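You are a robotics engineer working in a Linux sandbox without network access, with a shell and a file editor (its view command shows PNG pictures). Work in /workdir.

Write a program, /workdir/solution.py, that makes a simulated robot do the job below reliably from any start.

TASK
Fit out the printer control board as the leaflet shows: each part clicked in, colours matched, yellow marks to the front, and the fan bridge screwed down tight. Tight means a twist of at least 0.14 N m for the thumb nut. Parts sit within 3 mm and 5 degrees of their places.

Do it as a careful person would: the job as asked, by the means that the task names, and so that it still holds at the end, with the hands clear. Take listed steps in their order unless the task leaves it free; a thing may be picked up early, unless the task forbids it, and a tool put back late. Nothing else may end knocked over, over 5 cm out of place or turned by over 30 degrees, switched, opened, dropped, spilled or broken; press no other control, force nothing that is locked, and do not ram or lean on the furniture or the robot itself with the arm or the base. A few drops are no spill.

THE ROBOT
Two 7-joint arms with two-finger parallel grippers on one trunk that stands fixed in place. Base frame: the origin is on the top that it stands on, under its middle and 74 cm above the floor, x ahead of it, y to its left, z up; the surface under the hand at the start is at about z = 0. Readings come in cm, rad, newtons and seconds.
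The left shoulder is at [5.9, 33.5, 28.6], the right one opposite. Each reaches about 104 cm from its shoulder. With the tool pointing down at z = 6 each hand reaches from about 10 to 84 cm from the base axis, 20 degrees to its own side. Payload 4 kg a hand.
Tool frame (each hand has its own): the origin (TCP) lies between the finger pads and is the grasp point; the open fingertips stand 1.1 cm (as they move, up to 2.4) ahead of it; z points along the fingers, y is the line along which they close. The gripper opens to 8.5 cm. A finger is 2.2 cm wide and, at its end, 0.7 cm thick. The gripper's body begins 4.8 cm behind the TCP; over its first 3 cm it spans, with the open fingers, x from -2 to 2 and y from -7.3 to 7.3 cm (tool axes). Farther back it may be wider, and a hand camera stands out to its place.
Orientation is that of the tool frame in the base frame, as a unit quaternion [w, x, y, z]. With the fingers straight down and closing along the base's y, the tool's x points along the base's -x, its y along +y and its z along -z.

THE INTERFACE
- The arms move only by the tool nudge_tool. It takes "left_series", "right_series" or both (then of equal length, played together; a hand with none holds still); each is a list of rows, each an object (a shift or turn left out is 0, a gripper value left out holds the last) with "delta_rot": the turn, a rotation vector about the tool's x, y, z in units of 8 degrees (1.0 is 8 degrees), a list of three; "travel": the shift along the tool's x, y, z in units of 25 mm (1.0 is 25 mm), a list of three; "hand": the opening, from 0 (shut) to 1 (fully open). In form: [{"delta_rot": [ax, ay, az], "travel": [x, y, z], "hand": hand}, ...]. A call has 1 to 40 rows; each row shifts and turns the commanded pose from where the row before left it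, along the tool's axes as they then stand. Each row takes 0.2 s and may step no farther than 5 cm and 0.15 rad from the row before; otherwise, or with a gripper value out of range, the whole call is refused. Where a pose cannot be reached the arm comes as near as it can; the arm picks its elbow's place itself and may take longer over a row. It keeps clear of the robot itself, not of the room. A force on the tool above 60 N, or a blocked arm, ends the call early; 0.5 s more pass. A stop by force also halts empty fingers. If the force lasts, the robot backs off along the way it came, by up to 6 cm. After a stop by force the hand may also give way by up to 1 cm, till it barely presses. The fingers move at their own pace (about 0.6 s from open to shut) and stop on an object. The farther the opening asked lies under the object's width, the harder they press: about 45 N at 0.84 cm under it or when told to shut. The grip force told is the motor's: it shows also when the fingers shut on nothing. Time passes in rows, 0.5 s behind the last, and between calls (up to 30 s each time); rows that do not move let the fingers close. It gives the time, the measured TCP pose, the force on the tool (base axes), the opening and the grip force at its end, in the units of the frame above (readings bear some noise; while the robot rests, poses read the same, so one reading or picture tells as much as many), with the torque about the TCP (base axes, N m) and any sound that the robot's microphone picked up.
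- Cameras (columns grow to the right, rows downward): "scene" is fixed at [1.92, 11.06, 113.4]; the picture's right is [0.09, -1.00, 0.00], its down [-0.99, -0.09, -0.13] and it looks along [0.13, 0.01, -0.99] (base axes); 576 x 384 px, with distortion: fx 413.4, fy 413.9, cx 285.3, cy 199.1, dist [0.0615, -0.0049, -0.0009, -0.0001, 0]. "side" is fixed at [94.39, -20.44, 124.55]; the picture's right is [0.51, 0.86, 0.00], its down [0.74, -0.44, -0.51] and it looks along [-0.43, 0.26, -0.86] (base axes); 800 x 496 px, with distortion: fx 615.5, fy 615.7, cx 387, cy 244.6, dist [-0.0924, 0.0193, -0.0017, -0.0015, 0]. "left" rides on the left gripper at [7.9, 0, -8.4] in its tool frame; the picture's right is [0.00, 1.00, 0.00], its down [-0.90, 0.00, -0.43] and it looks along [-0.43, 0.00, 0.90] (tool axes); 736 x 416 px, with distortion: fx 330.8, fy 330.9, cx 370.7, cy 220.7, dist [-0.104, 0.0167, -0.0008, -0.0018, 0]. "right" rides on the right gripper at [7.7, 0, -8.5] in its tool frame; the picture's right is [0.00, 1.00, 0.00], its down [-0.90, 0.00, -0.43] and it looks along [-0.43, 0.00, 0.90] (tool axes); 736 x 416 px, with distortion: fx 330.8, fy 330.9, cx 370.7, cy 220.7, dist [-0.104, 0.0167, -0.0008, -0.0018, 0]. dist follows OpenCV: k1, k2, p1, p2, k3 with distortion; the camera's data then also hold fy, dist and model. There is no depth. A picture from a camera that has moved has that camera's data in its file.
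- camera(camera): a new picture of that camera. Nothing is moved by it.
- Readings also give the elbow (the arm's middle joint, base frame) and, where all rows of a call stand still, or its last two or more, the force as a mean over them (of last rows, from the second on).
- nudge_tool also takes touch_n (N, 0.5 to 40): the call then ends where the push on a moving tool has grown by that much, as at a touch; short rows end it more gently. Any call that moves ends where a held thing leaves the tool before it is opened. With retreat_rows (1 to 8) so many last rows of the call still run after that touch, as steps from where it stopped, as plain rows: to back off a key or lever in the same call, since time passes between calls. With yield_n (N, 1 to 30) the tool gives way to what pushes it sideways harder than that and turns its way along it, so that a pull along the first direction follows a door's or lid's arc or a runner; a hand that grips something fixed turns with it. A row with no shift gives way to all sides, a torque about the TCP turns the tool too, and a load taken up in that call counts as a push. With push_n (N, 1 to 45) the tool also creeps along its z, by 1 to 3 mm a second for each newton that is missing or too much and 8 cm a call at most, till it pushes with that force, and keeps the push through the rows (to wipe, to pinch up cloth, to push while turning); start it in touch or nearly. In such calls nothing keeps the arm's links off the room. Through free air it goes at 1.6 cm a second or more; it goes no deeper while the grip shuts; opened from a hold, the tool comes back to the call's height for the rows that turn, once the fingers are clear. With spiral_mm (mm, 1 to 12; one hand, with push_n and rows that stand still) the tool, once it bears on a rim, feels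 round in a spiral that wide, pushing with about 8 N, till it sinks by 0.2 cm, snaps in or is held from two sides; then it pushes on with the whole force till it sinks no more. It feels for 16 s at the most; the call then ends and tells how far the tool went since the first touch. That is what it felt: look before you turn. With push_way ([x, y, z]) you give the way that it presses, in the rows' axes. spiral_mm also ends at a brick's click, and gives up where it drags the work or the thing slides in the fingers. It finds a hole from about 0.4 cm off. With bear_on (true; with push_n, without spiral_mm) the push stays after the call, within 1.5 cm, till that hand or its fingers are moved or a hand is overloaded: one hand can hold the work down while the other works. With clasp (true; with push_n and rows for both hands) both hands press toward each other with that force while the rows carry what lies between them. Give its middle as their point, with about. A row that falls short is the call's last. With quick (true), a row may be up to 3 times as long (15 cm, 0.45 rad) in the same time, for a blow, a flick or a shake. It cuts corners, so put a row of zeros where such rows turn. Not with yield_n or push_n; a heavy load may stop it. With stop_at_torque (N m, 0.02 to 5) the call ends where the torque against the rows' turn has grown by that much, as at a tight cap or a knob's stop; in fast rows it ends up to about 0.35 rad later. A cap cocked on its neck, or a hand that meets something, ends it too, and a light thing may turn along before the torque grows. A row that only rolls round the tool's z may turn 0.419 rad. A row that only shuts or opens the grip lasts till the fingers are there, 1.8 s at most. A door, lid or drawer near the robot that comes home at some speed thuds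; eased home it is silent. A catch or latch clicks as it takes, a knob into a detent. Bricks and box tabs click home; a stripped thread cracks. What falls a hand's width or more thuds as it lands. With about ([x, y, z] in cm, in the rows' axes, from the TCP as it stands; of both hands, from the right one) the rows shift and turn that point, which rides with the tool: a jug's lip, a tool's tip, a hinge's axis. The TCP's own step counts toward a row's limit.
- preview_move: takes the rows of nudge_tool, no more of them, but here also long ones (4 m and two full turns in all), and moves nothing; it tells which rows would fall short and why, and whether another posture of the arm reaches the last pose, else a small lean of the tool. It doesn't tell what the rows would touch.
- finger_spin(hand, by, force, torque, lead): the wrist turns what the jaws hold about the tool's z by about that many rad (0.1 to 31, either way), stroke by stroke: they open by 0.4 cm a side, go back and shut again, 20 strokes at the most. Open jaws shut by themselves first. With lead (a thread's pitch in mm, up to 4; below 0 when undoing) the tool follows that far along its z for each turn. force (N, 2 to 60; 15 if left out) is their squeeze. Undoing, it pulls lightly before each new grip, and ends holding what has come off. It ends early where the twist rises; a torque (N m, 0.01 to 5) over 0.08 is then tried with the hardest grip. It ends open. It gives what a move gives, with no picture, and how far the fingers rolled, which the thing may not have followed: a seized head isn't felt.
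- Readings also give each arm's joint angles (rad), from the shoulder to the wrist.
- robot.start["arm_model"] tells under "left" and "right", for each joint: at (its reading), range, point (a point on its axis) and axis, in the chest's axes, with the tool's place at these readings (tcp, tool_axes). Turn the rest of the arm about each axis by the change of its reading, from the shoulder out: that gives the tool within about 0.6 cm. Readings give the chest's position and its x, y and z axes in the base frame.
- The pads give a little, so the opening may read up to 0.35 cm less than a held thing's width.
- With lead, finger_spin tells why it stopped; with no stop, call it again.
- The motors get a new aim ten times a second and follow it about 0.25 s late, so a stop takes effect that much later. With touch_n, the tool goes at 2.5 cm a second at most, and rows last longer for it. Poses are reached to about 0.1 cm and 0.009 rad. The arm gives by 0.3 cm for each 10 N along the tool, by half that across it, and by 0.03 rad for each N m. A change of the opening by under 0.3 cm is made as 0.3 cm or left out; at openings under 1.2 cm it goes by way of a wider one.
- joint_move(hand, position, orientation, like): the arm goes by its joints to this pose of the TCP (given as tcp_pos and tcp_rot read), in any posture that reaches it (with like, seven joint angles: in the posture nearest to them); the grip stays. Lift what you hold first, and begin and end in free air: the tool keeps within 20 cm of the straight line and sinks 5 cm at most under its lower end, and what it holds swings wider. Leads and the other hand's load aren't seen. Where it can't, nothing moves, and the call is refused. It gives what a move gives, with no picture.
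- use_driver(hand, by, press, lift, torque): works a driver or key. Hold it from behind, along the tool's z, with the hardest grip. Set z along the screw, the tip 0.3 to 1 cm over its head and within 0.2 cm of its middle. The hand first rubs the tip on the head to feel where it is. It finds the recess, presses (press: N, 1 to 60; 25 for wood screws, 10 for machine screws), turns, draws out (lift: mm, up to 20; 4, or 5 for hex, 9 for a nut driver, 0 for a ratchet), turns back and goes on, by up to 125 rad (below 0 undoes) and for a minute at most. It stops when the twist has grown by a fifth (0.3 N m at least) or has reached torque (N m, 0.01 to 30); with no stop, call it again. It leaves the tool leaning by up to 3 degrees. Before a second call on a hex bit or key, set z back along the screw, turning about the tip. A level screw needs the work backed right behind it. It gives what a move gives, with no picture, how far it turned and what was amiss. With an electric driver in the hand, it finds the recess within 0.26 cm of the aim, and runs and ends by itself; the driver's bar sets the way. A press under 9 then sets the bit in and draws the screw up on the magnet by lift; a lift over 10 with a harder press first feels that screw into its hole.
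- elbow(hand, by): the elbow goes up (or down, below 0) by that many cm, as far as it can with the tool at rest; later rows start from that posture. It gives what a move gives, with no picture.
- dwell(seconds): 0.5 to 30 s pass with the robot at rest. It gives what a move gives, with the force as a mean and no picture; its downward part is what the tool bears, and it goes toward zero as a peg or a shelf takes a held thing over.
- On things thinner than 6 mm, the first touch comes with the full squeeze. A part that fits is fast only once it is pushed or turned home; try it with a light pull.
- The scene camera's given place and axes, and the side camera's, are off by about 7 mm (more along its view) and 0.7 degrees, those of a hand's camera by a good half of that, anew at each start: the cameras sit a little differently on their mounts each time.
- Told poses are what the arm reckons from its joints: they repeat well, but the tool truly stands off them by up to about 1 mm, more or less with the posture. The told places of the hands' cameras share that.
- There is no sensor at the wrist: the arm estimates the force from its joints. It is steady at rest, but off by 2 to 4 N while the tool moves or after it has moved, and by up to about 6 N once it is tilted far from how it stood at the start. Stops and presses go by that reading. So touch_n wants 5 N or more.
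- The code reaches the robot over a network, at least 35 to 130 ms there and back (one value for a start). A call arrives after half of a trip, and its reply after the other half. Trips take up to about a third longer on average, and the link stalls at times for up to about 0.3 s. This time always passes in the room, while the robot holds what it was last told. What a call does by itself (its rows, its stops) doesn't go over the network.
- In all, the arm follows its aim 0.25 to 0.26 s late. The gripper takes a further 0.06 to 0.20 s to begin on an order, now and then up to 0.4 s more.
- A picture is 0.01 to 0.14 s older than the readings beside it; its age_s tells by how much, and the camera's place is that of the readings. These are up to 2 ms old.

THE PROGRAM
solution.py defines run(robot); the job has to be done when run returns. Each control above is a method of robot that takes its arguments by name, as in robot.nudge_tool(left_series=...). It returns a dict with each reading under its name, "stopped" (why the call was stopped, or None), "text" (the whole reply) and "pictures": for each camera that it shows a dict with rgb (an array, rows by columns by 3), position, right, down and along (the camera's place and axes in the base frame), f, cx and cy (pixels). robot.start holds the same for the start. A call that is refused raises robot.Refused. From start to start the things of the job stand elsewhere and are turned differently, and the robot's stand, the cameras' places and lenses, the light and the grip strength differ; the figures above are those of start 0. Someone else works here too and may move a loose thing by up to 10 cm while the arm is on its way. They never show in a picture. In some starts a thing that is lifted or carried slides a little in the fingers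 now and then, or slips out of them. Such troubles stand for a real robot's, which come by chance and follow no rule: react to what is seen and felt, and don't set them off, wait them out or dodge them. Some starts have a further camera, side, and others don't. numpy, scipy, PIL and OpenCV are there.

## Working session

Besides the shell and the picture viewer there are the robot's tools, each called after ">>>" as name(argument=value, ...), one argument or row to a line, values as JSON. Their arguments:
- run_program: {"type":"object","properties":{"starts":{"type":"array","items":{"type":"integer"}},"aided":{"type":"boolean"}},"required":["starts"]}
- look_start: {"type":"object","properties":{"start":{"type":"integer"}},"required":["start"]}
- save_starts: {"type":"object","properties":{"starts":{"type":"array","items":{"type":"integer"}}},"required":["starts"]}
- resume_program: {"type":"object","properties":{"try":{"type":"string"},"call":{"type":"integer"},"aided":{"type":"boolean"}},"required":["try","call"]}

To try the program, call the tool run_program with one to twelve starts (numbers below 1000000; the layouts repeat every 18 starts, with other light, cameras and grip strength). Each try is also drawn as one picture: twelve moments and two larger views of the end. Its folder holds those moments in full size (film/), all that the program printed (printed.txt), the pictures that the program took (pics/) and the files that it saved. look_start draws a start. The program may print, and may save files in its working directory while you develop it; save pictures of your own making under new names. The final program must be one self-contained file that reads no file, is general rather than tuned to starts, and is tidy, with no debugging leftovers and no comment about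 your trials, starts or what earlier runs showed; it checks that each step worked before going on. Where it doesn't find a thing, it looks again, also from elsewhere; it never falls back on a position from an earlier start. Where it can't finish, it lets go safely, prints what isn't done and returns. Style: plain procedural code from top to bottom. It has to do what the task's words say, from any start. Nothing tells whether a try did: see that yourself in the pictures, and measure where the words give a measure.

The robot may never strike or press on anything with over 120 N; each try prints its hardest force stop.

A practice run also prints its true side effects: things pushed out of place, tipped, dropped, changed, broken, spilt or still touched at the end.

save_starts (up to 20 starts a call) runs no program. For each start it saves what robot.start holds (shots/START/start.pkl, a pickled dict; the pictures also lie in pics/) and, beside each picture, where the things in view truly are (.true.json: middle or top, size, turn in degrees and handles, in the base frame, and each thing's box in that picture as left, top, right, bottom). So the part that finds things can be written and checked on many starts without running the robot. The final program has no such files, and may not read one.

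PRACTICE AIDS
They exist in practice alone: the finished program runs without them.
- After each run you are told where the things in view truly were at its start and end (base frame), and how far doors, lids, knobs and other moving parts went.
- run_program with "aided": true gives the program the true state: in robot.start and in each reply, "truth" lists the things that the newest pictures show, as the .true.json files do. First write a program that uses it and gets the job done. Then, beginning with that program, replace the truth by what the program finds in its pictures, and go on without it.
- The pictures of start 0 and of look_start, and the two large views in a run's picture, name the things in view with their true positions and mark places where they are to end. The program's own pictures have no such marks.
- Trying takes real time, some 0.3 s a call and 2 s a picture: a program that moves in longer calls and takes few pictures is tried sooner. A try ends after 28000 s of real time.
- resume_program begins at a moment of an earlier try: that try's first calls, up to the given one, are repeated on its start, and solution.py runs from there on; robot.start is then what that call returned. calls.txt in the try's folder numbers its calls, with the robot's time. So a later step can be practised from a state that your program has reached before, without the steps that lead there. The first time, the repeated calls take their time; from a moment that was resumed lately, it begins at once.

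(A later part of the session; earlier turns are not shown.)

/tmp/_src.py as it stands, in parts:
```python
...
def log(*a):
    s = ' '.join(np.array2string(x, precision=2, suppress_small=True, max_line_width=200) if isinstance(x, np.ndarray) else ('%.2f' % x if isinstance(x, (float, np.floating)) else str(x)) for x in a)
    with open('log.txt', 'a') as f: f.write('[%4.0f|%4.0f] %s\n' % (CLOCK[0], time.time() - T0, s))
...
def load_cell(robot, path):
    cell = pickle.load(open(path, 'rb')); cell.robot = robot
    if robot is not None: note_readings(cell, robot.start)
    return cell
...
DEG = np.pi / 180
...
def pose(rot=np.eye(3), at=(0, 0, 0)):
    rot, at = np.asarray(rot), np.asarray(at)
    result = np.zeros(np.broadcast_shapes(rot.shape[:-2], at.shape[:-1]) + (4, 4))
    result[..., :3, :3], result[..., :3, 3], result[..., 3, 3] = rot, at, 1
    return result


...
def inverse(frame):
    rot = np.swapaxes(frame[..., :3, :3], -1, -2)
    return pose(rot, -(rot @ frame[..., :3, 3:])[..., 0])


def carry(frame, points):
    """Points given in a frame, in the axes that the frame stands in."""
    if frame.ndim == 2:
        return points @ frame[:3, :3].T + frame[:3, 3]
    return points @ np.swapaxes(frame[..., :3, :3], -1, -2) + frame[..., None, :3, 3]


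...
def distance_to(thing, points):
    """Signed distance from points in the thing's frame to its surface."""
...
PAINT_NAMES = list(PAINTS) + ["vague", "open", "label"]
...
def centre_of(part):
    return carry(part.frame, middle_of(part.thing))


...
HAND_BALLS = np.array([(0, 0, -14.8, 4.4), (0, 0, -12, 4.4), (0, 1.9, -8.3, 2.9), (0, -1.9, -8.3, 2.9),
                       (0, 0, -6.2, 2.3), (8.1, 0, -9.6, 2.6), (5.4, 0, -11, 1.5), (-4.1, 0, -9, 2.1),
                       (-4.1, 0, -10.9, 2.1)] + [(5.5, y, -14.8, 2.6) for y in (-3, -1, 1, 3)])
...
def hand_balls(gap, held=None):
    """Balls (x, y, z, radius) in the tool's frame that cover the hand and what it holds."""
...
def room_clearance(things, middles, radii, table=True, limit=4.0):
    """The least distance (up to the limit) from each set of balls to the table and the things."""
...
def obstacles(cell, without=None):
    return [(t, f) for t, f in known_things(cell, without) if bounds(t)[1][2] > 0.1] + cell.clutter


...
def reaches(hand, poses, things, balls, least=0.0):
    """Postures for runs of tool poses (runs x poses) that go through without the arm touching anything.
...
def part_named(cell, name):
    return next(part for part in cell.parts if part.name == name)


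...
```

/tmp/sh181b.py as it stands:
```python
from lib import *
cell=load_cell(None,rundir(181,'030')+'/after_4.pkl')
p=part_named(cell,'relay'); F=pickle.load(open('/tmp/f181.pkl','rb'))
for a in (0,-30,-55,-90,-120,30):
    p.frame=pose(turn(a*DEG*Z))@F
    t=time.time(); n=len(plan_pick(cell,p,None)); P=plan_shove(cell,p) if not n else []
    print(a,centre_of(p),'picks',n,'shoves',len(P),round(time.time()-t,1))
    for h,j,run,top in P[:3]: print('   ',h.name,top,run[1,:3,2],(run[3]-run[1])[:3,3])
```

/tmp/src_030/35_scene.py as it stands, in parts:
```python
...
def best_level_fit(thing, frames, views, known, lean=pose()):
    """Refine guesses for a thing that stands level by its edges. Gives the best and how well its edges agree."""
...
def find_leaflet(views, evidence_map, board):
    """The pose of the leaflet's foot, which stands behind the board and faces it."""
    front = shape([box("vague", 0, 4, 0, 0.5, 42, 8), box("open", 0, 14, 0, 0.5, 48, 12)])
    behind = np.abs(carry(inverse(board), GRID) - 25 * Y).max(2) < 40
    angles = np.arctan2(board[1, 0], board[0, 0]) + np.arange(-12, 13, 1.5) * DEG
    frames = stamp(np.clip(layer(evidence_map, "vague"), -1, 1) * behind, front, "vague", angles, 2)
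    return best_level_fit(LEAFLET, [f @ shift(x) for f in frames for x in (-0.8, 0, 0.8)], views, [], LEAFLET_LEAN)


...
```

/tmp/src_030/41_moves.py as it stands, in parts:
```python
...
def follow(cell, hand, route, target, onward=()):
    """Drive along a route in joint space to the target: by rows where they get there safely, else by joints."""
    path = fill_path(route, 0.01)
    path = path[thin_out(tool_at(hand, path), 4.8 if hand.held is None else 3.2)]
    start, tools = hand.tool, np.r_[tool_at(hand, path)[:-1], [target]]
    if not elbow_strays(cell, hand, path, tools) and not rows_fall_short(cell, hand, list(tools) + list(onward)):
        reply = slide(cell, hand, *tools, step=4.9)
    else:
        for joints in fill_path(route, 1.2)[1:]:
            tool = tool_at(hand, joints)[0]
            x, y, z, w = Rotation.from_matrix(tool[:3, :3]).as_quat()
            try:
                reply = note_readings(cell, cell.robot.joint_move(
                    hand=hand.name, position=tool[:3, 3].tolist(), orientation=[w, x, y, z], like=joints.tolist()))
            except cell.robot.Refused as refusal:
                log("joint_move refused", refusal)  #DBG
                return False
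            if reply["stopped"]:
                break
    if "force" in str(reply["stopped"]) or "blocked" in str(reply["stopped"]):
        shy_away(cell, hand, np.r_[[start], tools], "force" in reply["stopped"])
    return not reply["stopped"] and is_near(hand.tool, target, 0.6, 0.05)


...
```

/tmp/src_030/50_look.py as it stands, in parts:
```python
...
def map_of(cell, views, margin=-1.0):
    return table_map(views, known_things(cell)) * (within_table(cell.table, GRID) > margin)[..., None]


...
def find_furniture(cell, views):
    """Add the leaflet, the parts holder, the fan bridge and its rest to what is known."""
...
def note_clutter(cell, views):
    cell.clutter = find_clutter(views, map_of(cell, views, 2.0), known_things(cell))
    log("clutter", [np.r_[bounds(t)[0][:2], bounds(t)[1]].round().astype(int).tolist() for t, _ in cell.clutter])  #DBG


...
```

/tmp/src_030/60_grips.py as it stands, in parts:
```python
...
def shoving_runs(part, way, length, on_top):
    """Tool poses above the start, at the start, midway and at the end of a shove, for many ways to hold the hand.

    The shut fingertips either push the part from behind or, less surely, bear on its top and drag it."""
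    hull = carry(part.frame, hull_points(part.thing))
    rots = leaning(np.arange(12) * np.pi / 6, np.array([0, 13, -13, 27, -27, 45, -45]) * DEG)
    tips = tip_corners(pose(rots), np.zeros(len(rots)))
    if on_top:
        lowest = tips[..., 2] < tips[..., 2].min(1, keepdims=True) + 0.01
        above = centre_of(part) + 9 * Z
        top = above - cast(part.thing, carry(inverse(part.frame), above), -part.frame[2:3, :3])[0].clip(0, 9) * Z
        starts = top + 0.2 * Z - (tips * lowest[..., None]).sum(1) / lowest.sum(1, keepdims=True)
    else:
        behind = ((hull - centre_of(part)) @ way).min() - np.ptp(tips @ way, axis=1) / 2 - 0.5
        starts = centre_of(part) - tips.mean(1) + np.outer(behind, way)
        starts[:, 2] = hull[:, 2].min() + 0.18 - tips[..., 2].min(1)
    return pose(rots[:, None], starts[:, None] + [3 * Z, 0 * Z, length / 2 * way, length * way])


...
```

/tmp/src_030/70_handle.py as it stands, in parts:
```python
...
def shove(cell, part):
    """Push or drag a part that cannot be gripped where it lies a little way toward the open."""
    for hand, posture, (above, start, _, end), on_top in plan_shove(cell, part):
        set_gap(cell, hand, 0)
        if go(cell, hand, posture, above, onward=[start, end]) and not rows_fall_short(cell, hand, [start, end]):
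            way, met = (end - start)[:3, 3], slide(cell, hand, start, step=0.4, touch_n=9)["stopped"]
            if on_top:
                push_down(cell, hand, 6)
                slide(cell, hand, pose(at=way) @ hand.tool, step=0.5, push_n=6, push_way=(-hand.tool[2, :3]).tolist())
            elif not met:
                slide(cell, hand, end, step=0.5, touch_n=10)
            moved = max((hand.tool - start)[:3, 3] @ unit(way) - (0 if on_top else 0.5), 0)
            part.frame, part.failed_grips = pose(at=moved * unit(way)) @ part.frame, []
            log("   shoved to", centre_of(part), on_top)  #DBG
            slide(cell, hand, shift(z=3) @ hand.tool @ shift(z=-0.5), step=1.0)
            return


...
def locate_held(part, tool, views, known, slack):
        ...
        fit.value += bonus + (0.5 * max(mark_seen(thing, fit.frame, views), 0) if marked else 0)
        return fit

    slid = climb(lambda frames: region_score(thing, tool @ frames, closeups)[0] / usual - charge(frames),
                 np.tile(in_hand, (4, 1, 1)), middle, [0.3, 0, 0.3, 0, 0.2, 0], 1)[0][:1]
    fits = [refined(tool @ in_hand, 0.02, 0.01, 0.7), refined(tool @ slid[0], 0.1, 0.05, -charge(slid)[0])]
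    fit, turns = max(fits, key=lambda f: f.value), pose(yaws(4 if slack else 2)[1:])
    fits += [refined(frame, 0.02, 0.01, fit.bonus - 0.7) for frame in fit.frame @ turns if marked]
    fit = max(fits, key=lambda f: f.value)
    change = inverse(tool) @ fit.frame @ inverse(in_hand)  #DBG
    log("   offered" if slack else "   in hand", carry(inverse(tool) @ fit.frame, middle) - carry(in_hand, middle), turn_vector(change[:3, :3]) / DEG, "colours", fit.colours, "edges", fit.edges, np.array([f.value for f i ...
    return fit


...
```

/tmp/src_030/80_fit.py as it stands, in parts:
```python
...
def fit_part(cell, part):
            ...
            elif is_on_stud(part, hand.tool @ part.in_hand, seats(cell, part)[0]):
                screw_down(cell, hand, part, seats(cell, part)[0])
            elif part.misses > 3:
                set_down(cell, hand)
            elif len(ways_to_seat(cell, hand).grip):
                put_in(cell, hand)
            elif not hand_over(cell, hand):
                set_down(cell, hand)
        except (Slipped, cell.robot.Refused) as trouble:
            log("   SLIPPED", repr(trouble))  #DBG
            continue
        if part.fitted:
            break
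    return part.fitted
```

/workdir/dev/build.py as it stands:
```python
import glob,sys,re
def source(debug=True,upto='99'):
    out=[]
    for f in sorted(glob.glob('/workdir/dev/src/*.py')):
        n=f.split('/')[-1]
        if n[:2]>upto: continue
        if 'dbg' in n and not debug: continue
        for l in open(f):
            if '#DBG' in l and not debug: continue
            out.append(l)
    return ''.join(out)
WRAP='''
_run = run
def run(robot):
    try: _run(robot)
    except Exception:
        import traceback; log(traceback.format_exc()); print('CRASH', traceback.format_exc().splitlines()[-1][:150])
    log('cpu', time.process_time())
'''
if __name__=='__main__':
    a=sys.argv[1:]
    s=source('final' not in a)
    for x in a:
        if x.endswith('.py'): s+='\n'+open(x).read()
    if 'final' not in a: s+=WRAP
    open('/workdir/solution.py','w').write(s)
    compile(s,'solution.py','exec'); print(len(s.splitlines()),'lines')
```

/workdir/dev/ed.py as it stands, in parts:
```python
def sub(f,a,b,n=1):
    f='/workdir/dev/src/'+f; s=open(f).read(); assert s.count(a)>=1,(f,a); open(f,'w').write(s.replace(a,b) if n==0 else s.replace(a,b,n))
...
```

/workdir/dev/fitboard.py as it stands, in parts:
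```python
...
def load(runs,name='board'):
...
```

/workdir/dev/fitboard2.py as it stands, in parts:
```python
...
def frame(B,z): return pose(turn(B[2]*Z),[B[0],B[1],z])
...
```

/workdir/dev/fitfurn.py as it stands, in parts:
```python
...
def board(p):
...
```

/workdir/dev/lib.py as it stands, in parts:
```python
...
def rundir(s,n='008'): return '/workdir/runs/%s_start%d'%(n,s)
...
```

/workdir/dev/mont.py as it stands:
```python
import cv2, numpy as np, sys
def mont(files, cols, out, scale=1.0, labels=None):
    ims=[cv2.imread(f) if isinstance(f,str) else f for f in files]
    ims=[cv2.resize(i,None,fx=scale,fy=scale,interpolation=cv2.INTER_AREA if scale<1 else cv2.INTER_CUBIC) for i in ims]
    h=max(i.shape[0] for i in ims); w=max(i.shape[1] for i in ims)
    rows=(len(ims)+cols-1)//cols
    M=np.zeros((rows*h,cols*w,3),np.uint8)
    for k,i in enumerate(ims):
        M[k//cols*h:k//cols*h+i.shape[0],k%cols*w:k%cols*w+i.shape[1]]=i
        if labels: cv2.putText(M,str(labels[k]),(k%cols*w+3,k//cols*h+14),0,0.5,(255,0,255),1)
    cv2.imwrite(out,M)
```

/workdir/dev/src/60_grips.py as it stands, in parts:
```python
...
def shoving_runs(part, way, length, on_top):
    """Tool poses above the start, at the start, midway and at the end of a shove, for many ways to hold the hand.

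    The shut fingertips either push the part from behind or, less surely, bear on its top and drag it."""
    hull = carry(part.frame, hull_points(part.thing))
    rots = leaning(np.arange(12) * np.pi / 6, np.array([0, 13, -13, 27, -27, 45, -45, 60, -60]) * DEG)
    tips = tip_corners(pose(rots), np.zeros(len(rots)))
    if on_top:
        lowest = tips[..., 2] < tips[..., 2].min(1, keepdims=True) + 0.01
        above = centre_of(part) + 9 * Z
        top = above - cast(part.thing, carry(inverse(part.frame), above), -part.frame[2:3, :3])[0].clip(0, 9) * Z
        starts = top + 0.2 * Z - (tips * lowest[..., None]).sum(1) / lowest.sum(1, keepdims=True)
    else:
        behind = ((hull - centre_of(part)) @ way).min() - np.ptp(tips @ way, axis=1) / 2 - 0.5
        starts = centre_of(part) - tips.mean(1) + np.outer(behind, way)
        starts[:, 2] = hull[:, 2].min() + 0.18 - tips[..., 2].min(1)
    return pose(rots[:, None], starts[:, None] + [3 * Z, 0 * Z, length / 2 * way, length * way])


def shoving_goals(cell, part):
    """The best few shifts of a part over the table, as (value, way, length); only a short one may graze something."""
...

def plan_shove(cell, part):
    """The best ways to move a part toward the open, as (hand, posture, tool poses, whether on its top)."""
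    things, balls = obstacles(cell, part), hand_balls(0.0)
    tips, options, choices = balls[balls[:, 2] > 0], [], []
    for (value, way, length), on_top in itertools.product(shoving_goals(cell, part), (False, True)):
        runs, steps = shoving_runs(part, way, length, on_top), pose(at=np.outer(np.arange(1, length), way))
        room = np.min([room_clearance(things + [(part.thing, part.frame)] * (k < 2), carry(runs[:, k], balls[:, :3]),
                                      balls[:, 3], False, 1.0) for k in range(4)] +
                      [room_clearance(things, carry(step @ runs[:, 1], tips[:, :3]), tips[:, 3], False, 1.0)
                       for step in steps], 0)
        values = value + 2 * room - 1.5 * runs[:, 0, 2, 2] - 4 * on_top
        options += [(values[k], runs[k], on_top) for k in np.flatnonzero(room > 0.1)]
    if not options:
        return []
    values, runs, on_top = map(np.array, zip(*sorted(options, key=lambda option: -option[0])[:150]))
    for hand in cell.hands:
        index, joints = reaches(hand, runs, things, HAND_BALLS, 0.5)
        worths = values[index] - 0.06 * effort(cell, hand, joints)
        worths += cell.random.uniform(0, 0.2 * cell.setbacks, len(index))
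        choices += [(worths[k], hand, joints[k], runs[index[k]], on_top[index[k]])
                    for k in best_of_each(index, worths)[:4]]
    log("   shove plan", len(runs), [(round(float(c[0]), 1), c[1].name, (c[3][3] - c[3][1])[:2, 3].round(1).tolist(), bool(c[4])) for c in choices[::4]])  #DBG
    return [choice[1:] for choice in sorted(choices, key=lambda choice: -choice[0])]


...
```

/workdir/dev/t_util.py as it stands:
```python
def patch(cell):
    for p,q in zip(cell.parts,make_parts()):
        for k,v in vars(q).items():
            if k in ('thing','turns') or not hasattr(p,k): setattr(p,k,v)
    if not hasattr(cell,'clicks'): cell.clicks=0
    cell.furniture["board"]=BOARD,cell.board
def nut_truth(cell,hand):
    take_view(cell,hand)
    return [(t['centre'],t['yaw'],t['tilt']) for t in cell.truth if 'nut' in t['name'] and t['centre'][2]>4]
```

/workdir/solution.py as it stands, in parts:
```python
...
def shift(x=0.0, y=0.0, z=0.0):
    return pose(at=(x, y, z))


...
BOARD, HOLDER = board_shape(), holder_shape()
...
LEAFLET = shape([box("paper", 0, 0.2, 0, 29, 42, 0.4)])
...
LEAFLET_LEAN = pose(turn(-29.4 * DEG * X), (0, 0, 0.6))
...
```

```bash
cd /workdir/dev; export OMP_NUM_THREADS=1 PYTHONPATH=.:$PYTHONPATH; cat > /tmp/sh181c.py <<'E'
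from lib import *
cell=load_cell(None,rundir(181,'030')+'/after_4.pkl')
p=part_named(cell,'relay'); p.frame=pickle.load(open('/tmp/f181.pkl','rb'))
g=shoving_goals(cell,p)
things, balls = obstacles(cell, p), hand_balls(0.0)
for v,way,length in g[:12:2]+g[-4:]:
  for on_top in (False,True):
    runs=shoving_runs(p,way,length,on_top)
    room=np.array([room_clearance(things + [(p.thing, p.frame)] * (k < 2), carry(runs[:, k], balls[:, :3]), balls[:, 3], False, 1.0) for k in range(4)])
    k=room.min(0).argmax(); print(way,length,on_top,room[:,k],runs[k,1,:3,2])
    pts=carry(runs[k,1],balls[:,:3]); worst=[]
    for t,f in things+[(p.thing,p.frame)]:
        d=distance_to(t,carry(inverse(f),pts))-balls[:,3]
        if d.min()<0.15: worst.append((PAINT_NAMES[t.paint[0]],len(t.paint),f[:3,3].round(1),round(float(d.min()),2),balls[d.argmin()].round(1)))
    print('      ',worst)
print([(q.name,centre_of(q).round(1)) for q in cell.parts if q.frame is not None and np.linalg.norm(centre_of(q))<20])
E
python3 /tmp/sh181c.py
```

```text
[-0.067  0.998  0.   ] 10 False [-1.134 -1.47  -0.953  1.   ] [-0.75  -0.433 -0.5  ]
       [('vague', 6, array([0., 0., 0.]), -1.47, array([1.1, 0. , 2.4, 0. ])), ('orange', 2, array([9.2, 6.7, 0. ]), -0.47, array([-0.7,  0.3, -4.1,  1.4])), ('black', 5, array([3.3, 4.8, 1.6]), -0.05, array([-0.4,  1. ,  0.7,  0.4]))]
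[-0.067  0.998  0.   ] 10 True [ 0.155 -0.398  1.     1.   ] [ 0.433 -0.75  -0.5  ]
       [('vague', 6, array([0., 0., 0.]), -0.4, array([0.4, 1. , 1.4, 0.4])), ('black', 5, array([3.3, 4.8, 1.6]), -0.22, array([-0.8,  0.4,  2.1,  0.4]))]
[-0.444  0.896  0.   ] 10 False [-0.587 -0.737  0.835 -0.501] [-0.433 -0.75  -0.5  ]
       [('vague', 6, array([0., 0., 0.]), -0.74, array([1.1, 0.7, 2.4, 0. ])), ('orange', 2, array([9.2, 6.7, 0. ]), -0.58, array([ 0. , -3.6, -4.1,  1.9])), ('black', 5, array([3.3, 4.8, 1.6]), -0.39, array([-0.4,  1. ,  1.4,  0.4]))]
[-0.444  0.896  0.   ] 10 True [ 0.155 -0.398  1.     1.   ] [ 0.433 -0.75  -0.5  ]
       [('vague', 6, array([0., 0., 0.]), -0.4, array([0.4, 1. , 1.4, 0.4])), ('black', 5, array([3.3, 4.8, 1.6]), -0.22, array([-0.8,  0.4,  2.1,  0.4]))]
[-0.067  0.998  0.   ] 6 False [-1.134 -1.47  -0.679 -0.82 ] [-0.75  -0.433 -0.5  ]
       [('vague', 6, array([0., 0., 0.]), -1.47, array([1.1, 0. , 2.4, 0. ])), ('orange', 2, array([9.2, 6.7, 0. ]), -0.47, array([-0.7,  0.3, -4.1,  1.4])), ('black', 5, array([3.3, 4.8, 1.6]), -0.05, array([-0.4,  1. ,  0.7,  0.4]))]
[-0.067  0.998  0.   ] 6 True [ 0.256 -0.334  1.     1.   ] [-0.433 -0.75  -0.5  ]
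       [('vague', 6, array([0., 0., 0.]), -0.33, array([1.1, 0.7, 2.4, 0. ])), ('black', 5, array([3.3, 4.8, 1.6]), -0.17, array([-0.8, -0.4,  2.1,  0.4]))]
[-0.444  0.896  0.   ] 6 False [-0.587 -0.737 -0.568  0.681] [-0.433 -0.75  -0.5  ]
       [('vague', 6, array([0., 0., 0.]), -0.74, array([1.1, 0.7, 2.4, 0. ])), ('orange', 2, array([9.2, 6.7, 0. ]), -0.58, array([ 0. , -3.6, -4.1,  1.9])), ('black', 5, array([3.3, 4.8, 1.6]), -0.39, array([-0.4,  1. ,  1.4,  0.4]))]
[-0.444  0.896  0.   ] 6 True [ 0.256 -0.334  1.     1.   ] [-0.433 -0.75  -0.5  ]
       [('vague', 6, array([0., 0., 0.]), -0.33, array([1.1, 0.7, 2.4, 0. ])), ('black', 5, array([3.3, 4.8, 1.6]), -0.17, array([-0.8, -0.4,  2.1,  0.4]))]
[0.32  0.948 0.   ] 3 False [-1.279 -2.065 -0.962 -0.58 ] [-0.433 -0.75  -0.5  ]
       [('vague', 6, array([0., 0., 0.]), -2.07, array([1.1, 0.7, 2.4, 0. ])), ('orange', 2, array([9.2, 6.7, 0. ]), -0.65, array([ 0. , -3.6, -4.1,  1.9])), ('black', 5, array([3.3, 4.8, 1.6]), -0.65, array([-0.8,  0.4,  0.9,  0.4]))]
[0.32  0.948 0.   ] 3 True [ 0.256 -0.334  0.901  1.   ] [-0.433 -0.75  -0.5  ]
       [('vague', 6, array([0., 0., 0.]), -0.33, array([1.1, 0.7, 2.4, 0. ])), ('black', 5, array([3.3, 4.8, 1.6]), -0.17, array([-0.8, -0.4,  2.1,  0.4]))]
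[ 0.948 -0.32   0.   ] 10 False [-0.346 -0.346  0.383 -0.188] [-0.    -0.454 -0.891]
       [('vague', 6, array([0., 0., 0.]), -0.35, array([-1.1, -0.7,  2.4,  0. ]))]
[ 0.948 -0.32   0.   ] 10 True [ 0.256 -0.334 -0.113  0.737] [-0.433 -0.75  -0.5  ]
       [('vague', 6, array([0., 0., 0.]), -0.33, array([1.1, 0.7, 2.4, 0. ])), ('black', 5, array([3.3, 4.8, 1.6]), -0.17, array([-0.8, -0.4,  2.1,  0.4]))]
[0.32  0.948 0.   ] 1.2 False [-1.279 -2.065 -1.591 -1.005] [-0.433 -0.75  -0.5  ]
       [('vague', 6, array([0., 0., 0.]), -2.07, array([1.1, 0.7, 2.4, 0. ])), ('orange', 2, array([9.2, 6.7, 0. ]), -0.65, array([ 0. , -3.6, -4.1,  1.9])), ('black', 5, array([3.3, 4.8, 1.6]), -0.65, array([-0.8,  0.4,  0.9,  0.4]))]
[0.32  0.948 0.   ] 1.2 True [ 0.256 -0.334  0.26   0.785] [-0.433 -0.75  -0.5  ]
       [('vague', 6, array([0., 0., 0.]), -0.33, array([1.1, 0.7, 2.4, 0. ])), ('black', 5, array([3.3, 4.8, 1.6]), -0.17, array([-0.8, -0.4,  2.1,  0.4]))]
[0.658 0.753 0.   ] 1.2 False [-1.279 -2.032 -1.441 -0.96 ] [-0.433 -0.75  -0.5  ]
       [('vague', 6, array([0., 0., 0.]), -2.03, array([1.1, 0. , 2.4, 0. ])), ('orange', 2, array([9.2, 6.7, 0. ]), -0.56, array([ 0. , -3.6, -4.1,  1.9])), ('black', 5, array([3.3, 4.8, 1.6]), -0.65, array([-0.8, -0.4,  0.9,  0.4]))]
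[0.658 0.753 0.   ] 1.2 True [ 0.256 -0.334  0.25   0.463] [-0.433 -0.75  -0.5  ]
       [('vague', 6, array([0., 0., 0.]), -0.33, array([1.1, 0.7, 2.4, 0. ])), ('black', 5, array([3.3, 4.8, 1.6]), -0.17, array([-0.8, -0.4,  2.1,  0.4]))]
[-0.067  0.998  0.   ] 1.2 False [-1.134 -1.47  -1.209 -1.025] [-0.75  -0.433 -0.5  ]
       [('vague', 6, array([0., 0., 0.]), -1.47, array([1.1, 0. , 2.4, 0. ])), ('orange', 2, array([9.2, 6.7, 0. ]), -0.47, array([-0.7,  0.3, -4.1,  1.4])), ('black', 5, array([3.3, 4.8, 1.6]), -0.05, array([-0.4,  1. ,  0.7,  0.4]))]
[-0.067  0.998  0.   ] 1.2 True [ 0.256 -0.334  0.16   0.661] [-0.433 -0.75  -0.5  ]
       [('vague', 6, array([0., 0., 0.]), -0.33, array([1.1, 0.7, 2.4, 0. ])), ('black', 5, array([3.3, 4.8, 1.6]), -0.17, array([-0.8, -0.4,  2.1,  0.4]))]
[0.896 0.444 0.   ] 1.2 False [-0.924 -1.568 -1.056 -0.901] [-0.433 -0.75  -0.5  ]
       [('vague', 6, array([0., 0., 0.]), -1.57, array([ 1.1, -0.7,  2.4,  0. ])), ('orange', 2, array([9.2, 6.7, 0. ]), -0.37, array([ 0. , -3.6, -4.1,  1.9])), ('black', 5, array([3.3, 4.8, 1.6]), -0.63, array([-0.8, -0.4,  0.9,  0.4]))]
[0.896 0.444 0.   ] 1.2 True [ 0.256 -0.334  0.161  0.21 ] [-0.433 -0.75  -0.5  ]
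       [('vague', 6, array([0., 0., 0.]), -0.33, array([1.1, 0.7, 2.4, 0. ])), ('black', 5, array([3.3, 4.8, 1.6]), -0.17, array([-0.8, -0.4,  2.1,  0.4]))]
[('relay', array([3.3, 4.8, 1.1])), ('orange terminal block', array([ 11.5, -16. ,   0.7])), ('green terminal block', array([  1.9, -10.9,   0.7])), ('right spacer', array([9.2, 6.8, 1.7]))]
```

```bash
cd /workdir/dev; export OMP_NUM_THREADS=1 PYTHONPATH=.:$PYTHONPATH; sed -n '/^def shoving_runs/,/^def taking_grips/p' src/60_grips.py | grep -n "DBG" ; python3 - <<'E'
from ed import *
sub('60_grips.py',"np.array([0, 13, -13, 27, -27, 45, -45, 60, -60]) * DEG)","np.array([0, 13, -13, 27, -27, 45, -45]) * DEG)")
sub('60_grips.py','''def plan_shove(cell, part):
    """The best ways to move a part toward the open, as (hand, posture, tool poses, whether on its top)."""''','''def plan_shove(cell, part, asides):
    """The best ways to move a part toward the open, as (hand, posture, tool poses, whether on its top).

    The asides tell how far off the part's middle the fingertips may be set, across the way."""''')
sub('60_grips.py','''    for (value, way, length), on_top in itertools.product(shoving_goals(cell, part), (False, True)):
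        runs, steps = shoving_runs(part, way, length, on_top), pose(at=np.outer(np.arange(1, length), way))
''','''    for (value, way, length), on_top, aside in itertools.product(shoving_goals(cell, part), (False, True), asides):
        runs = pose(at=aside * np.cross(Z, way)) @ shoving_runs(part, way, length, on_top)
        steps = pose(at=np.outer(np.arange(1, length), way))
''')
sub('70_handle.py',"in plan_shove(cell, part):","in plan_shove(cell, part, [0]) or plan_shove(cell, part, [-0.7, 0.7]):")
E
sed -i 's/P=plan_shove(cell,p) if not n else \[\]/P=(plan_shove(cell,p,[0]) or plan_shove(cell,p,[-.7,.7])) if not n else []/' /tmp/sh181b.py; python3 /tmp/sh181b.py; grep -n "plan_shove" src/*.py | awk '{print length($0), $0}'
```

```text
63:    log("   shove plan", len(runs), [(round(float(c[0]), 1), c[1].name, (c[3][3] - c[3][1])[:2, 3].round(1).tolist(), bool(c[4])) for c in choices[::4]])  #DBG
   shove plan 1 []
0 [3.279 4.759 1.105] picks 0 shoves 0 19.1
-30 [5.219 2.482 1.105] picks 0 shoves 0 20.7
   pick plan right value -0.22 hold 0.35 bite 0.33 direct -0.00 pass 0.00 w 1.99 3.09 lean 55.00 jaw [-0. -1. -0.] way [-0.819  0.     0.574] 2
-55 [5.778 0.044 1.105] picks 2 shoves 0 2.2
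   pick plan left value 6.32 hold 0.25 bite 0.22 direct -0.00 pass 1.67 w 1.99 3.09 lean 27.00 jaw [0. 1. 0.] way [-0.454  0.     0.891] 1
-90 [ 4.759 -3.279  1.105] picks 1 shoves 0 1.5
   pick plan left value 5.92 hold 0.54 bite 0.52 direct -0.00 pass 1.77 w 1.99 3.09 lean 13.00 jaw [0. 1. 0.] way [-0.225  0.     0.974] 1
-120 [ 2.482 -5.219  1.105] picks 1 shoves 0 1.6
   pick plan right value 8.48 hold 0.54 bite 0.52 direct -0.00 pass 1.77 w 1.99 3.09 lean 13.00 jaw [0. 1. 0.] way [-0.225  0.     0.974] 3
30 [0.46  5.76  1.105] picks 3 shoves 0 1.6
55 src/60_grips.py:300:def plan_shove(cell, part, asides):
144 src/70_handle.py:77:    for hand, posture, (above, start, _, end), on_top in plan_shove(cell, part, [0]) or plan_shove(cell, part, [-0.7, 0.7]):
```

```bash
cd /workdir/dev; export OMP_NUM_THREADS=1 PYTHONPATH=.:$PYTHONPATH; cat > /tmp/sh181d.py <<'E'
from lib import *
cell=load_cell(None,rundir(181,'030')+'/after_4.pkl')
p=part_named(cell,'relay'); p.frame=pickle.load(open('/tmp/f181.pkl','rb'))
g=shoving_goals(cell,p)
things, balls = obstacles(cell, p), hand_balls(0.0); tips=balls[balls[:,2]>0]
out=[]
for v,way,length in g:
  for on_top in (False,True):
   for off in (0.7*np.cross(Z,way),-0.7*np.cross(Z,way),0.5*way):
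    if off@way>0.1 and not on_top: continue
    runs=pose(at=off)@shoving_runs(p,way,length,on_top)
    room=np.array([room_clearance(things + [(p.thing, p.frame)] * (k < 2), carry(runs[:, k], balls[:, :3]), balls[:, 3], False, 1.0) for k in range(4)])
    k=room.min(0).argmax()
    good=np.flatnonzero(room.min(0)>0.1)
    out.append((room.min(0)[k],way,length,on_top,off,room[:,k],runs[k,1,:3,2],[len(reaches(h,runs[good],things,HAND_BALLS,0.5)[0]) for h in cell.hands]))
for o in sorted(out,key=lambda o:-o[0])[:14]: print(*o[1:])
E
python3 /tmp/sh181d.py
```

```text
[ 0.948 -0.32   0.   ] 6 False [ 0.224  0.663 -0.   ] [0.321 0.321 0.319 0.202] [-0.    -0.454 -0.891] [0, 0]
[ 0.948 -0.32   0.   ] 10 False [ 0.224  0.663 -0.   ] [0.135 0.135 0.074 0.208] [-0.227 -0.393 -0.891] [0, 0]
[ 0.948 -0.32   0.   ] 20 False [ 0.224  0.663 -0.   ] [-0.07  -0.07  -0.078 -0.103] [-0.    -0.454 -0.891] [0, 0]
[0.658 0.753 0.   ] 10 True [0.329 0.377 0.   ] [ 0.238 -0.128  0.8    1.   ] [ 0.354 -0.612 -0.707] [0, 0]
[0.658 0.753 0.   ] 6 True [0.329 0.377 0.   ] [ 0.238 -0.128  1.     1.   ] [ 0.354 -0.612 -0.707] [0, 0]
[0.658 0.753 0.   ] 3 True [0.329 0.377 0.   ] [ 0.238 -0.128  1.     1.   ] [ 0.354 -0.612 -0.707] [0, 0]
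[0.658 0.753 0.   ] 1.2 True [0.329 0.377 0.   ] [ 0.238 -0.128  0.468  1.   ] [ 0.354 -0.612 -0.707] [0, 0]
[ 0.948 -0.32   0.   ] 6 True [ 0.224  0.663 -0.   ] [ 0.525 -0.034  0.503 -0.132] [ 0.354 -0.612 -0.707] [0, 0]
[0.998 0.067 0.   ] 3 True [-0.047  0.698  0.   ] [ 0.56  -0.151  0.888  1.   ] [ 0.354 -0.612 -0.707] [0, 0]
[0.998 0.067 0.   ] 20 True [-0.047  0.698  0.   ] [ 0.56  -0.151  1.     1.   ] [ 0.354 -0.612 -0.707] [0, 0]
[-0.753  0.658  0.   ] 6 True [ 0.461  0.527 -0.   ] [ 0.388 -0.161  0.802  1.   ] [ 0.354 -0.612 -0.707] [0, 0]
[-0.753  0.658  0.   ] 3 True [ 0.461  0.527 -0.   ] [ 0.388 -0.161  0.354  0.802] [ 0.354 -0.612 -0.707] [0, 0]
[0.32  0.948 0.   ] 10 True [0.16  0.474 0.   ] [ 0.335 -0.17   1.     0.715] [ 0.354 -0.612 -0.707] [0, 0]
[0.32  0.948 0.   ] 6 True [0.16  0.474 0.   ] [ 0.335 -0.17   1.     1.   ] [ 0.354 -0.612 -0.707] [0, 0]
```

```bash
cd /workdir/dev; cp /tmp/src_030/* src/; cat carry.py; grep -n "66[0-9]\.\|65[0-9]\." /workdir/runs/030_start181/calls.txt | cut -c1-260 | head -20
```

```text
# offline: plans whole jobs and records the paths along which parts are carried
from lib import *
import lib; lib.log=lambda *a: None; lib.rows_fall_short=lambda *a: False
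exec(open('t_util.py').read())
PATHS=[]
def fake_follow(cell,hand,route,target,onward=()):
    if hand.held is not None:
        P=tool_at(hand,fill_path(route,0.02))[:,:3,3]; PATHS.append((hand.held.name,hand.name,P,np.abs(np.diff(route,axis=0)).max(1).sum()))
    hand.joints=route[-1]; hand.tool=target; return True
lib.follow=fake_follow
def put(hand,target):
    j,ok=solve_arm(hand,target[None],hand.joints[None]); hand.joints=j[0]; hand.tool=target
def job(cell,part):
    for attempt in range(3):
        for hand,posture,tool,width,opening in plan_pick(cell,part,None):
            target=part.frame@tool; hand.gap=opening
            if go(cell,hand,posture,target@shift(z=-3),onward=[target]): break
        else: return 'N'
        hand.held,part.in_hand,hand.gap=part,inverse(tool),width-0.1
        put(hand,shift(z=4)@target)
        if not len(ways_to_seat(cell,hand).grip):
            giver,taker=hand,other_of(cell,hand)
            for frame,tool,width,giving,taking in plan_hand_over(cell,giver):
                if go(cell,giver,giving,frame@inverse(part.in_hand)):
                    taker.gap=width+2.5
                    if go(cell,taker,taking,frame@tool@WATCHING,onward=[frame@tool],may_shoo=False): break
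            else:
                ways=[w for w in resting_ways(part.thing) if inverse(part.in_hand)[:3,2]@w>np.cos(58*DEG)]
                hand.held=None
                if not ways: return '?'
                way=min(ways,key=lambda w:-abs(w[2]) if is_reversible(part.thing) else w[2])
                part.frame=squared_up(part.thing,pose(turn_onto(way,-Z),open_spots(cell,0.,1)[0]+(corners_of(part.thing)@way).max()*Z)); continue
            put(taker,frame@tool); giver.held=None; put(giver,giver.tool@shift(z=-5)); hand=taker
            hand.held,part.in_hand,hand.gap=part,inverse(tool),width-0.1
        ok=carry_to_seat(cell,hand) is not None; hand.held=None; put(hand,shift(z=3)@hand.tool)
        return '.' if ok else 'X'
    return 'L'
if __name__=='__main__':
    out={}
    for s in map(int,sys.argv[2:]):
        cell=load_cell(None,rundir(s,'026')+'/studied.pkl'); patch(cell); cell.setbacks=0; cell.random=np.random.default_rng(0); PATHS.clear(); o=''; t0=time.time()
        for part in cell.parts:
            o+=job(cell,part) if part.frame is not None else '-'; part.frame=cell.board@part.place; part.fitted=True
        L=np.concatenate([np.linalg.norm(np.diff(p[2],axis=0),axis=1) for p in PATHS]); P=np.concatenate([p[2][1:] for p in PATHS]); e=within_table(cell.table,P)
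        print(s,s%18,o,'n %d len %4.0f joint %3.0f | above15 %4.0f above25 %4.0f | edge<15 %3.0f edge<8 %3.0f | margin<z %3.0f'%(len(PATHS),L.sum(),sum(p[3] for p in PATHS),L[P[:,2]>15].sum(),L[P[:,2]>25].sum(),L[e<15].sum(),L[e<8].sum(),L[e<P[:,2]+5].sum()),'%.0fs'%(time.time()-t0),flush=True)
        out[s]=(list(PATHS),cell.table,cell.board,cell.furniture)
    pickle.dump(out,open('/tmp/carry_%s.pkl'%sys.argv[1],'wb'))
378:378 651.2 s nudge_tool
379:379 652.3 s nudge_tool
380:380 654.7 s nudge_tool
381:381 654.8 s camera
382:382 657.0 s preview_move
383:383 659.2 s nudge_tool
384:384 660.2 s preview_move
385:385 666.7 s nudge_tool
386:386 667.8 s preview_move
387:387 669.4 s nudge_tool
388:388 669.8 s preview_move
```

```bash
cd /workdir/dev; export OMP_NUM_THREADS=1 PYTHONPATH=.:$PYTHONPATH; diff -r src /tmp/src_030 && echo same; grep -n -A3 "foot, agreement" src/50_look.py; cat src/90_run.py; python3 - <<'E'
from ed import *
sub('41_moves.py','''            except cell.robot.Refused as refusal:
                log("joint_move refused", refusal)  #DBG''','''            except cell.robot.Refused:
                log("joint_move refused", __import__("sys").exc_info()[1])  #DBG''')
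sub('80_fit.py','''        except (Slipped, cell.robot.Refused) as trouble:
            log("   SLIPPED", repr(trouble))  #DBG''','''        except (Slipped, cell.robot.Refused):
            log("   SLIPPED", repr(__import__("sys").exc_info()[1]))  #DBG''')
sub('70_handle.py','''    fit = max(fits, key=lambda f: f.value)
    change''','''    fit = max(fits, key=lambda f: f.value)  #DBG
    change''')
sub('70_handle.py','''np.array([f.value for f in fits]))  #DBG
    return fit
''','''np.array([f.value for f in fits]))  #DBG
    return max(fits, key=lambda f: f.value)
''')
E
```

```text
same
62:    foot, agreement = find_leaflet(views, map_of(cell, views, 0.0), cell.board)
63-    cell.furniture.update(leaflet=(LEAFLET, foot @ LEAFLET_LEAN), foot=(LEAFLET_FOOT, foot),
64-                          edge=beyond_table(cell.table))
65-    evidence_map = map_of(cell, views, 0.0)


# ---------------------------------------------------------------- the job

def stand_clear(cell):
    """Put down whatever is still held and lift both hands well away from the work."""
    for hand in cell.hands:
        try:
            if hand.held is not None:
                set_down(cell, hand)
        except Slipped:
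            pass
        spots = np.array([hand.tool[:3, 3] * [1, 1, 0] + [0, hand.side * y, 30] for y in (0, 10, 20)])
        go_to_best(cell, [(hand, pose(upright(hand.tool), spots), 0)])


def run(robot):
    cell = make_cell(robot)
    if study_table(cell):
        for part in cell.parts:
            if not fit_part(cell, part):
                break
    stand_clear(cell)
    undone = [part.name for part in cell.parts if not part.fitted]
    print("Not fitted: " + ", ".join(undone) if undone else "All parts are fitted and both nuts are tight.")
```

```bash
cd /workdir/dev; export OMP_NUM_THREADS=1 PYTHONPATH=.:$PYTHONPATH; sed -n '/^def find_furniture/,/^def look_at/p' src/50_look.py | cut -c1-200
```

```text
def find_furniture(cell, views):
    """Add the leaflet, the parts holder, the fan bridge and its rest to what is known."""
    foot, agreement = find_leaflet(views, map_of(cell, views, 0.0), cell.board)
    cell.furniture.update(leaflet=(LEAFLET, foot @ LEAFLET_LEAN), foot=(LEAFLET_FOOT, foot),
                          edge=beyond_table(cell.table))
    evidence_map = map_of(cell, views, 0.0)
    log("leaflet", agreement, foot[:3, 3])  #DBG
    off_leaflet = distance_to(LEAFLET_FOOT, carry(inverse(foot), GRID.reshape(-1, 3))).reshape(GRID.shape[:2]) > 3
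    frames = stamp(layer(evidence_map, "white") * off_leaflet, HOLDER, "white", HALF_TURN, 3)
    frame, agreement = best_level_fit(HOLDER, frames + [half_turned(f) for f in frames], views, known_things(cell))
    if agreement > 0.3:
        cell.furniture["holder"] = HOLDER, frame
    log("holder", agreement, frame[:3, 3])  #DBG
    bridge = part_named(cell, "fan bridge")
    fit = locate_bridge(bridge.thing, views, evidence_map, known_things(cell))
    if fit and fit.colours > 1:
        bridge.frame = fit.frame
        frame = find_rest(views, evidence_map, fit.frame, known_things(cell))
        if frame is not None:
            cell.furniture["rest"] = REST, frame
        log("bridge", fit.colours, fit.edges, fit.frame[:3, 3])  #DBG


def part_named(cell, name):
    return next(part for part in cell.parts if part.name == name)


def find_missing(cell, views):
    """Look in the views for every part whose place is not known."""
    evidence_map, bridge = map_of(cell, views), part_named(cell, "fan bridge")
    if bridge.frame is None:
        fit = locate_bridge(bridge.thing, views, evidence_map, known_things(cell))
        bridge.frame = fit.frame if fit and fit.colours > 1 else None
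    missing = [part for part in cell.parts if part.frame is None and part is not bridge]
    find_parts(missing, views, evidence_map, known_things(cell), cell.table)


def note_clutter(cell, views):
    cell.clutter = find_clutter(views, map_of(cell, views, 2.0), known_things(cell))
    log("clutter", [np.r_[bounds(t)[0][:2], bounds(t)[1]].round().astype(int).tolist() for t, _ in cell.clutter])  #DBG


def study_table(cell):
    """Find the board and all else on the table, and set the cameras right. False if there is no board."""
    views = []
    for spots in (SURVEY, SECOND_SURVEY):
        views += survey(cell, spots)
        evidence_map = table_map(views, known_things(cell))
        cell.table = table_outline(evidence_map)
        board = find_board(views, evidence_map * (within_table(cell.table, GRID) > 0)[..., None])
        if board is not None:
            break
    else:
        return False
    cell.furniture["board"] = BOARD, board
    note_clutter(cell, views)
    foot = find_leaflet(views, evidence_map, board)[0]
    cell.clutter += [(LEAFLET, foot @ shift(y=-2) @ LEAFLET_LEAN), (LEAFLET_FOOT, foot)]
    cell.board = calibrate(cell.hands, views + inspect_board(cell, board), board)
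    cell.furniture["board"] = BOARD, cell.board
    find_furniture(cell, views)
    find_missing(cell, views)
    if any(part.frame is None for part in cell.parts):
        views += survey(cell, SECOND_SURVEY)
        find_missing(cell, views)
    note_clutter(cell, views)
    return True


def look_at(cell, point, distances):
```

```bash
cd /workdir/dev; export OMP_NUM_THREADS=1 PYTHONPATH=.:$PYTHONPATH; python3 - <<'E'
from ed import *
sub('50_look.py','''    foot, agreement = find_leaflet(views, map_of(cell, views, 0.0), cell.board)
''','''    foot = find_leaflet(views, map_of(cell, views, 0.0), cell.board)
    foot = rough_foot if foot is None else foot
''')
sub('50_look.py','''def find_furniture(cell, views):''','''def find_furniture(cell, views, rough_foot):''')
sub('50_look.py','''    log("leaflet", agreement, foot[:3, 3])  #DBG''','''    log("leaflet", foot[:3, 3])  #DBG''')
sub('50_look.py','''    log("holder", agreement, frame[:3, 3])  #DBG''','''    log("holder", agreement, frame)  #DBG''')
sub('50_look.py','''    """Find the board and all else on the table, and set the cameras right. False if there is no board."""''',
 '''    """Find all that is on the table, and set the cameras right. False if there is no board with its leaflet."""''')
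sub('50_look.py','''        if board is not None:
            break
    else:
        return False
    cell.furniture["board"] = BOARD, board
    note_clutter(cell, views)
    foot = find_leaflet(views, evidence_map, board)[0]
''','''        foot = None if board is None else find_leaflet(views, evidence_map, board)
        if foot is not None:
            break
    else:
        return False
    cell.furniture["board"] = BOARD, board
    note_clutter(cell, views)
''')
sub('50_look.py','''    find_furniture(cell, views)
''','''    find_furniture(cell, views, foot)
''')
sub('35_scene.py','''    """The pose of the leaflet's foot, which stands behind the board and faces it."""''','''    """The pose of the leaflet's foot, which stands behind the board and faces it, or None."""''')
sub('35_scene.py','''    return best_level_fit(LEAFLET, [f @ shift(x) for f in frames for x in (-0.8, 0, 0.8)], views, [], LEAFLET_LEAN)''',
'''    return best_level_fit(LEAFLET, [f @ shift(x) for f in frames for x in (-0.8, 0, 0.8)], views, [], LEAFLET_LEAN)[0]''')
sub('90_run.py','''            pass
        spots =''','''            pass
    for hand in cell.hands:
        spots =''')
E
python3 build.py final; awk 'length>120' /workdir/solution.py; grep -n "DBG\|log(\|dump(\|open(\|pickle\|truth" /workdir/solution.py; python3 -m pyflakes /workdir/solution.py 2>&1 | head; diff -r src /tmp/src_030 | grep -c '^[<>]'; grep -n "find_leaflet\|find_furniture" /workdir/solution.py; rm -rf /tmp/src_031; cp -r src /tmp/src_031; cp /workdir/solution.py /tmp/solution_031.py; df -h /workdir | tail -1
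```

```text
2611 lines
171:    red, green, blue = np.moveaxis(np.log(colours + 0.06), -1, 0)
330:    tint = np.log((image[::3, ::3].reshape(-1, 3) + 0.5) * usual / PAINT_COLOURS[WOOD])
604:    return np.clip(np.log(0.95 * odds + 0.05 * odds[:, VAGUE:VAGUE + 1]) - np.log(expected)[:, None], -3, 3)
627:        light = np.log(sample(view.image, pixel).sum(2) + 20)
873:        odds = np.log(odds + 0.1 * odds[:, VAGUE, None])
python3.13: No module named pyflakes
34
922:def find_leaflet(views, evidence_map, board):
1627:def find_furniture(cell, views, rough_foot):
1629:    foot = find_leaflet(views, map_of(cell, views, 0.0), cell.board)
1674:        foot = None if board is None else find_leaflet(views, evidence_map, board)
1684:    find_furniture(cell, views, foot)
/dev/vda        252G   32G   50G  39% /
```

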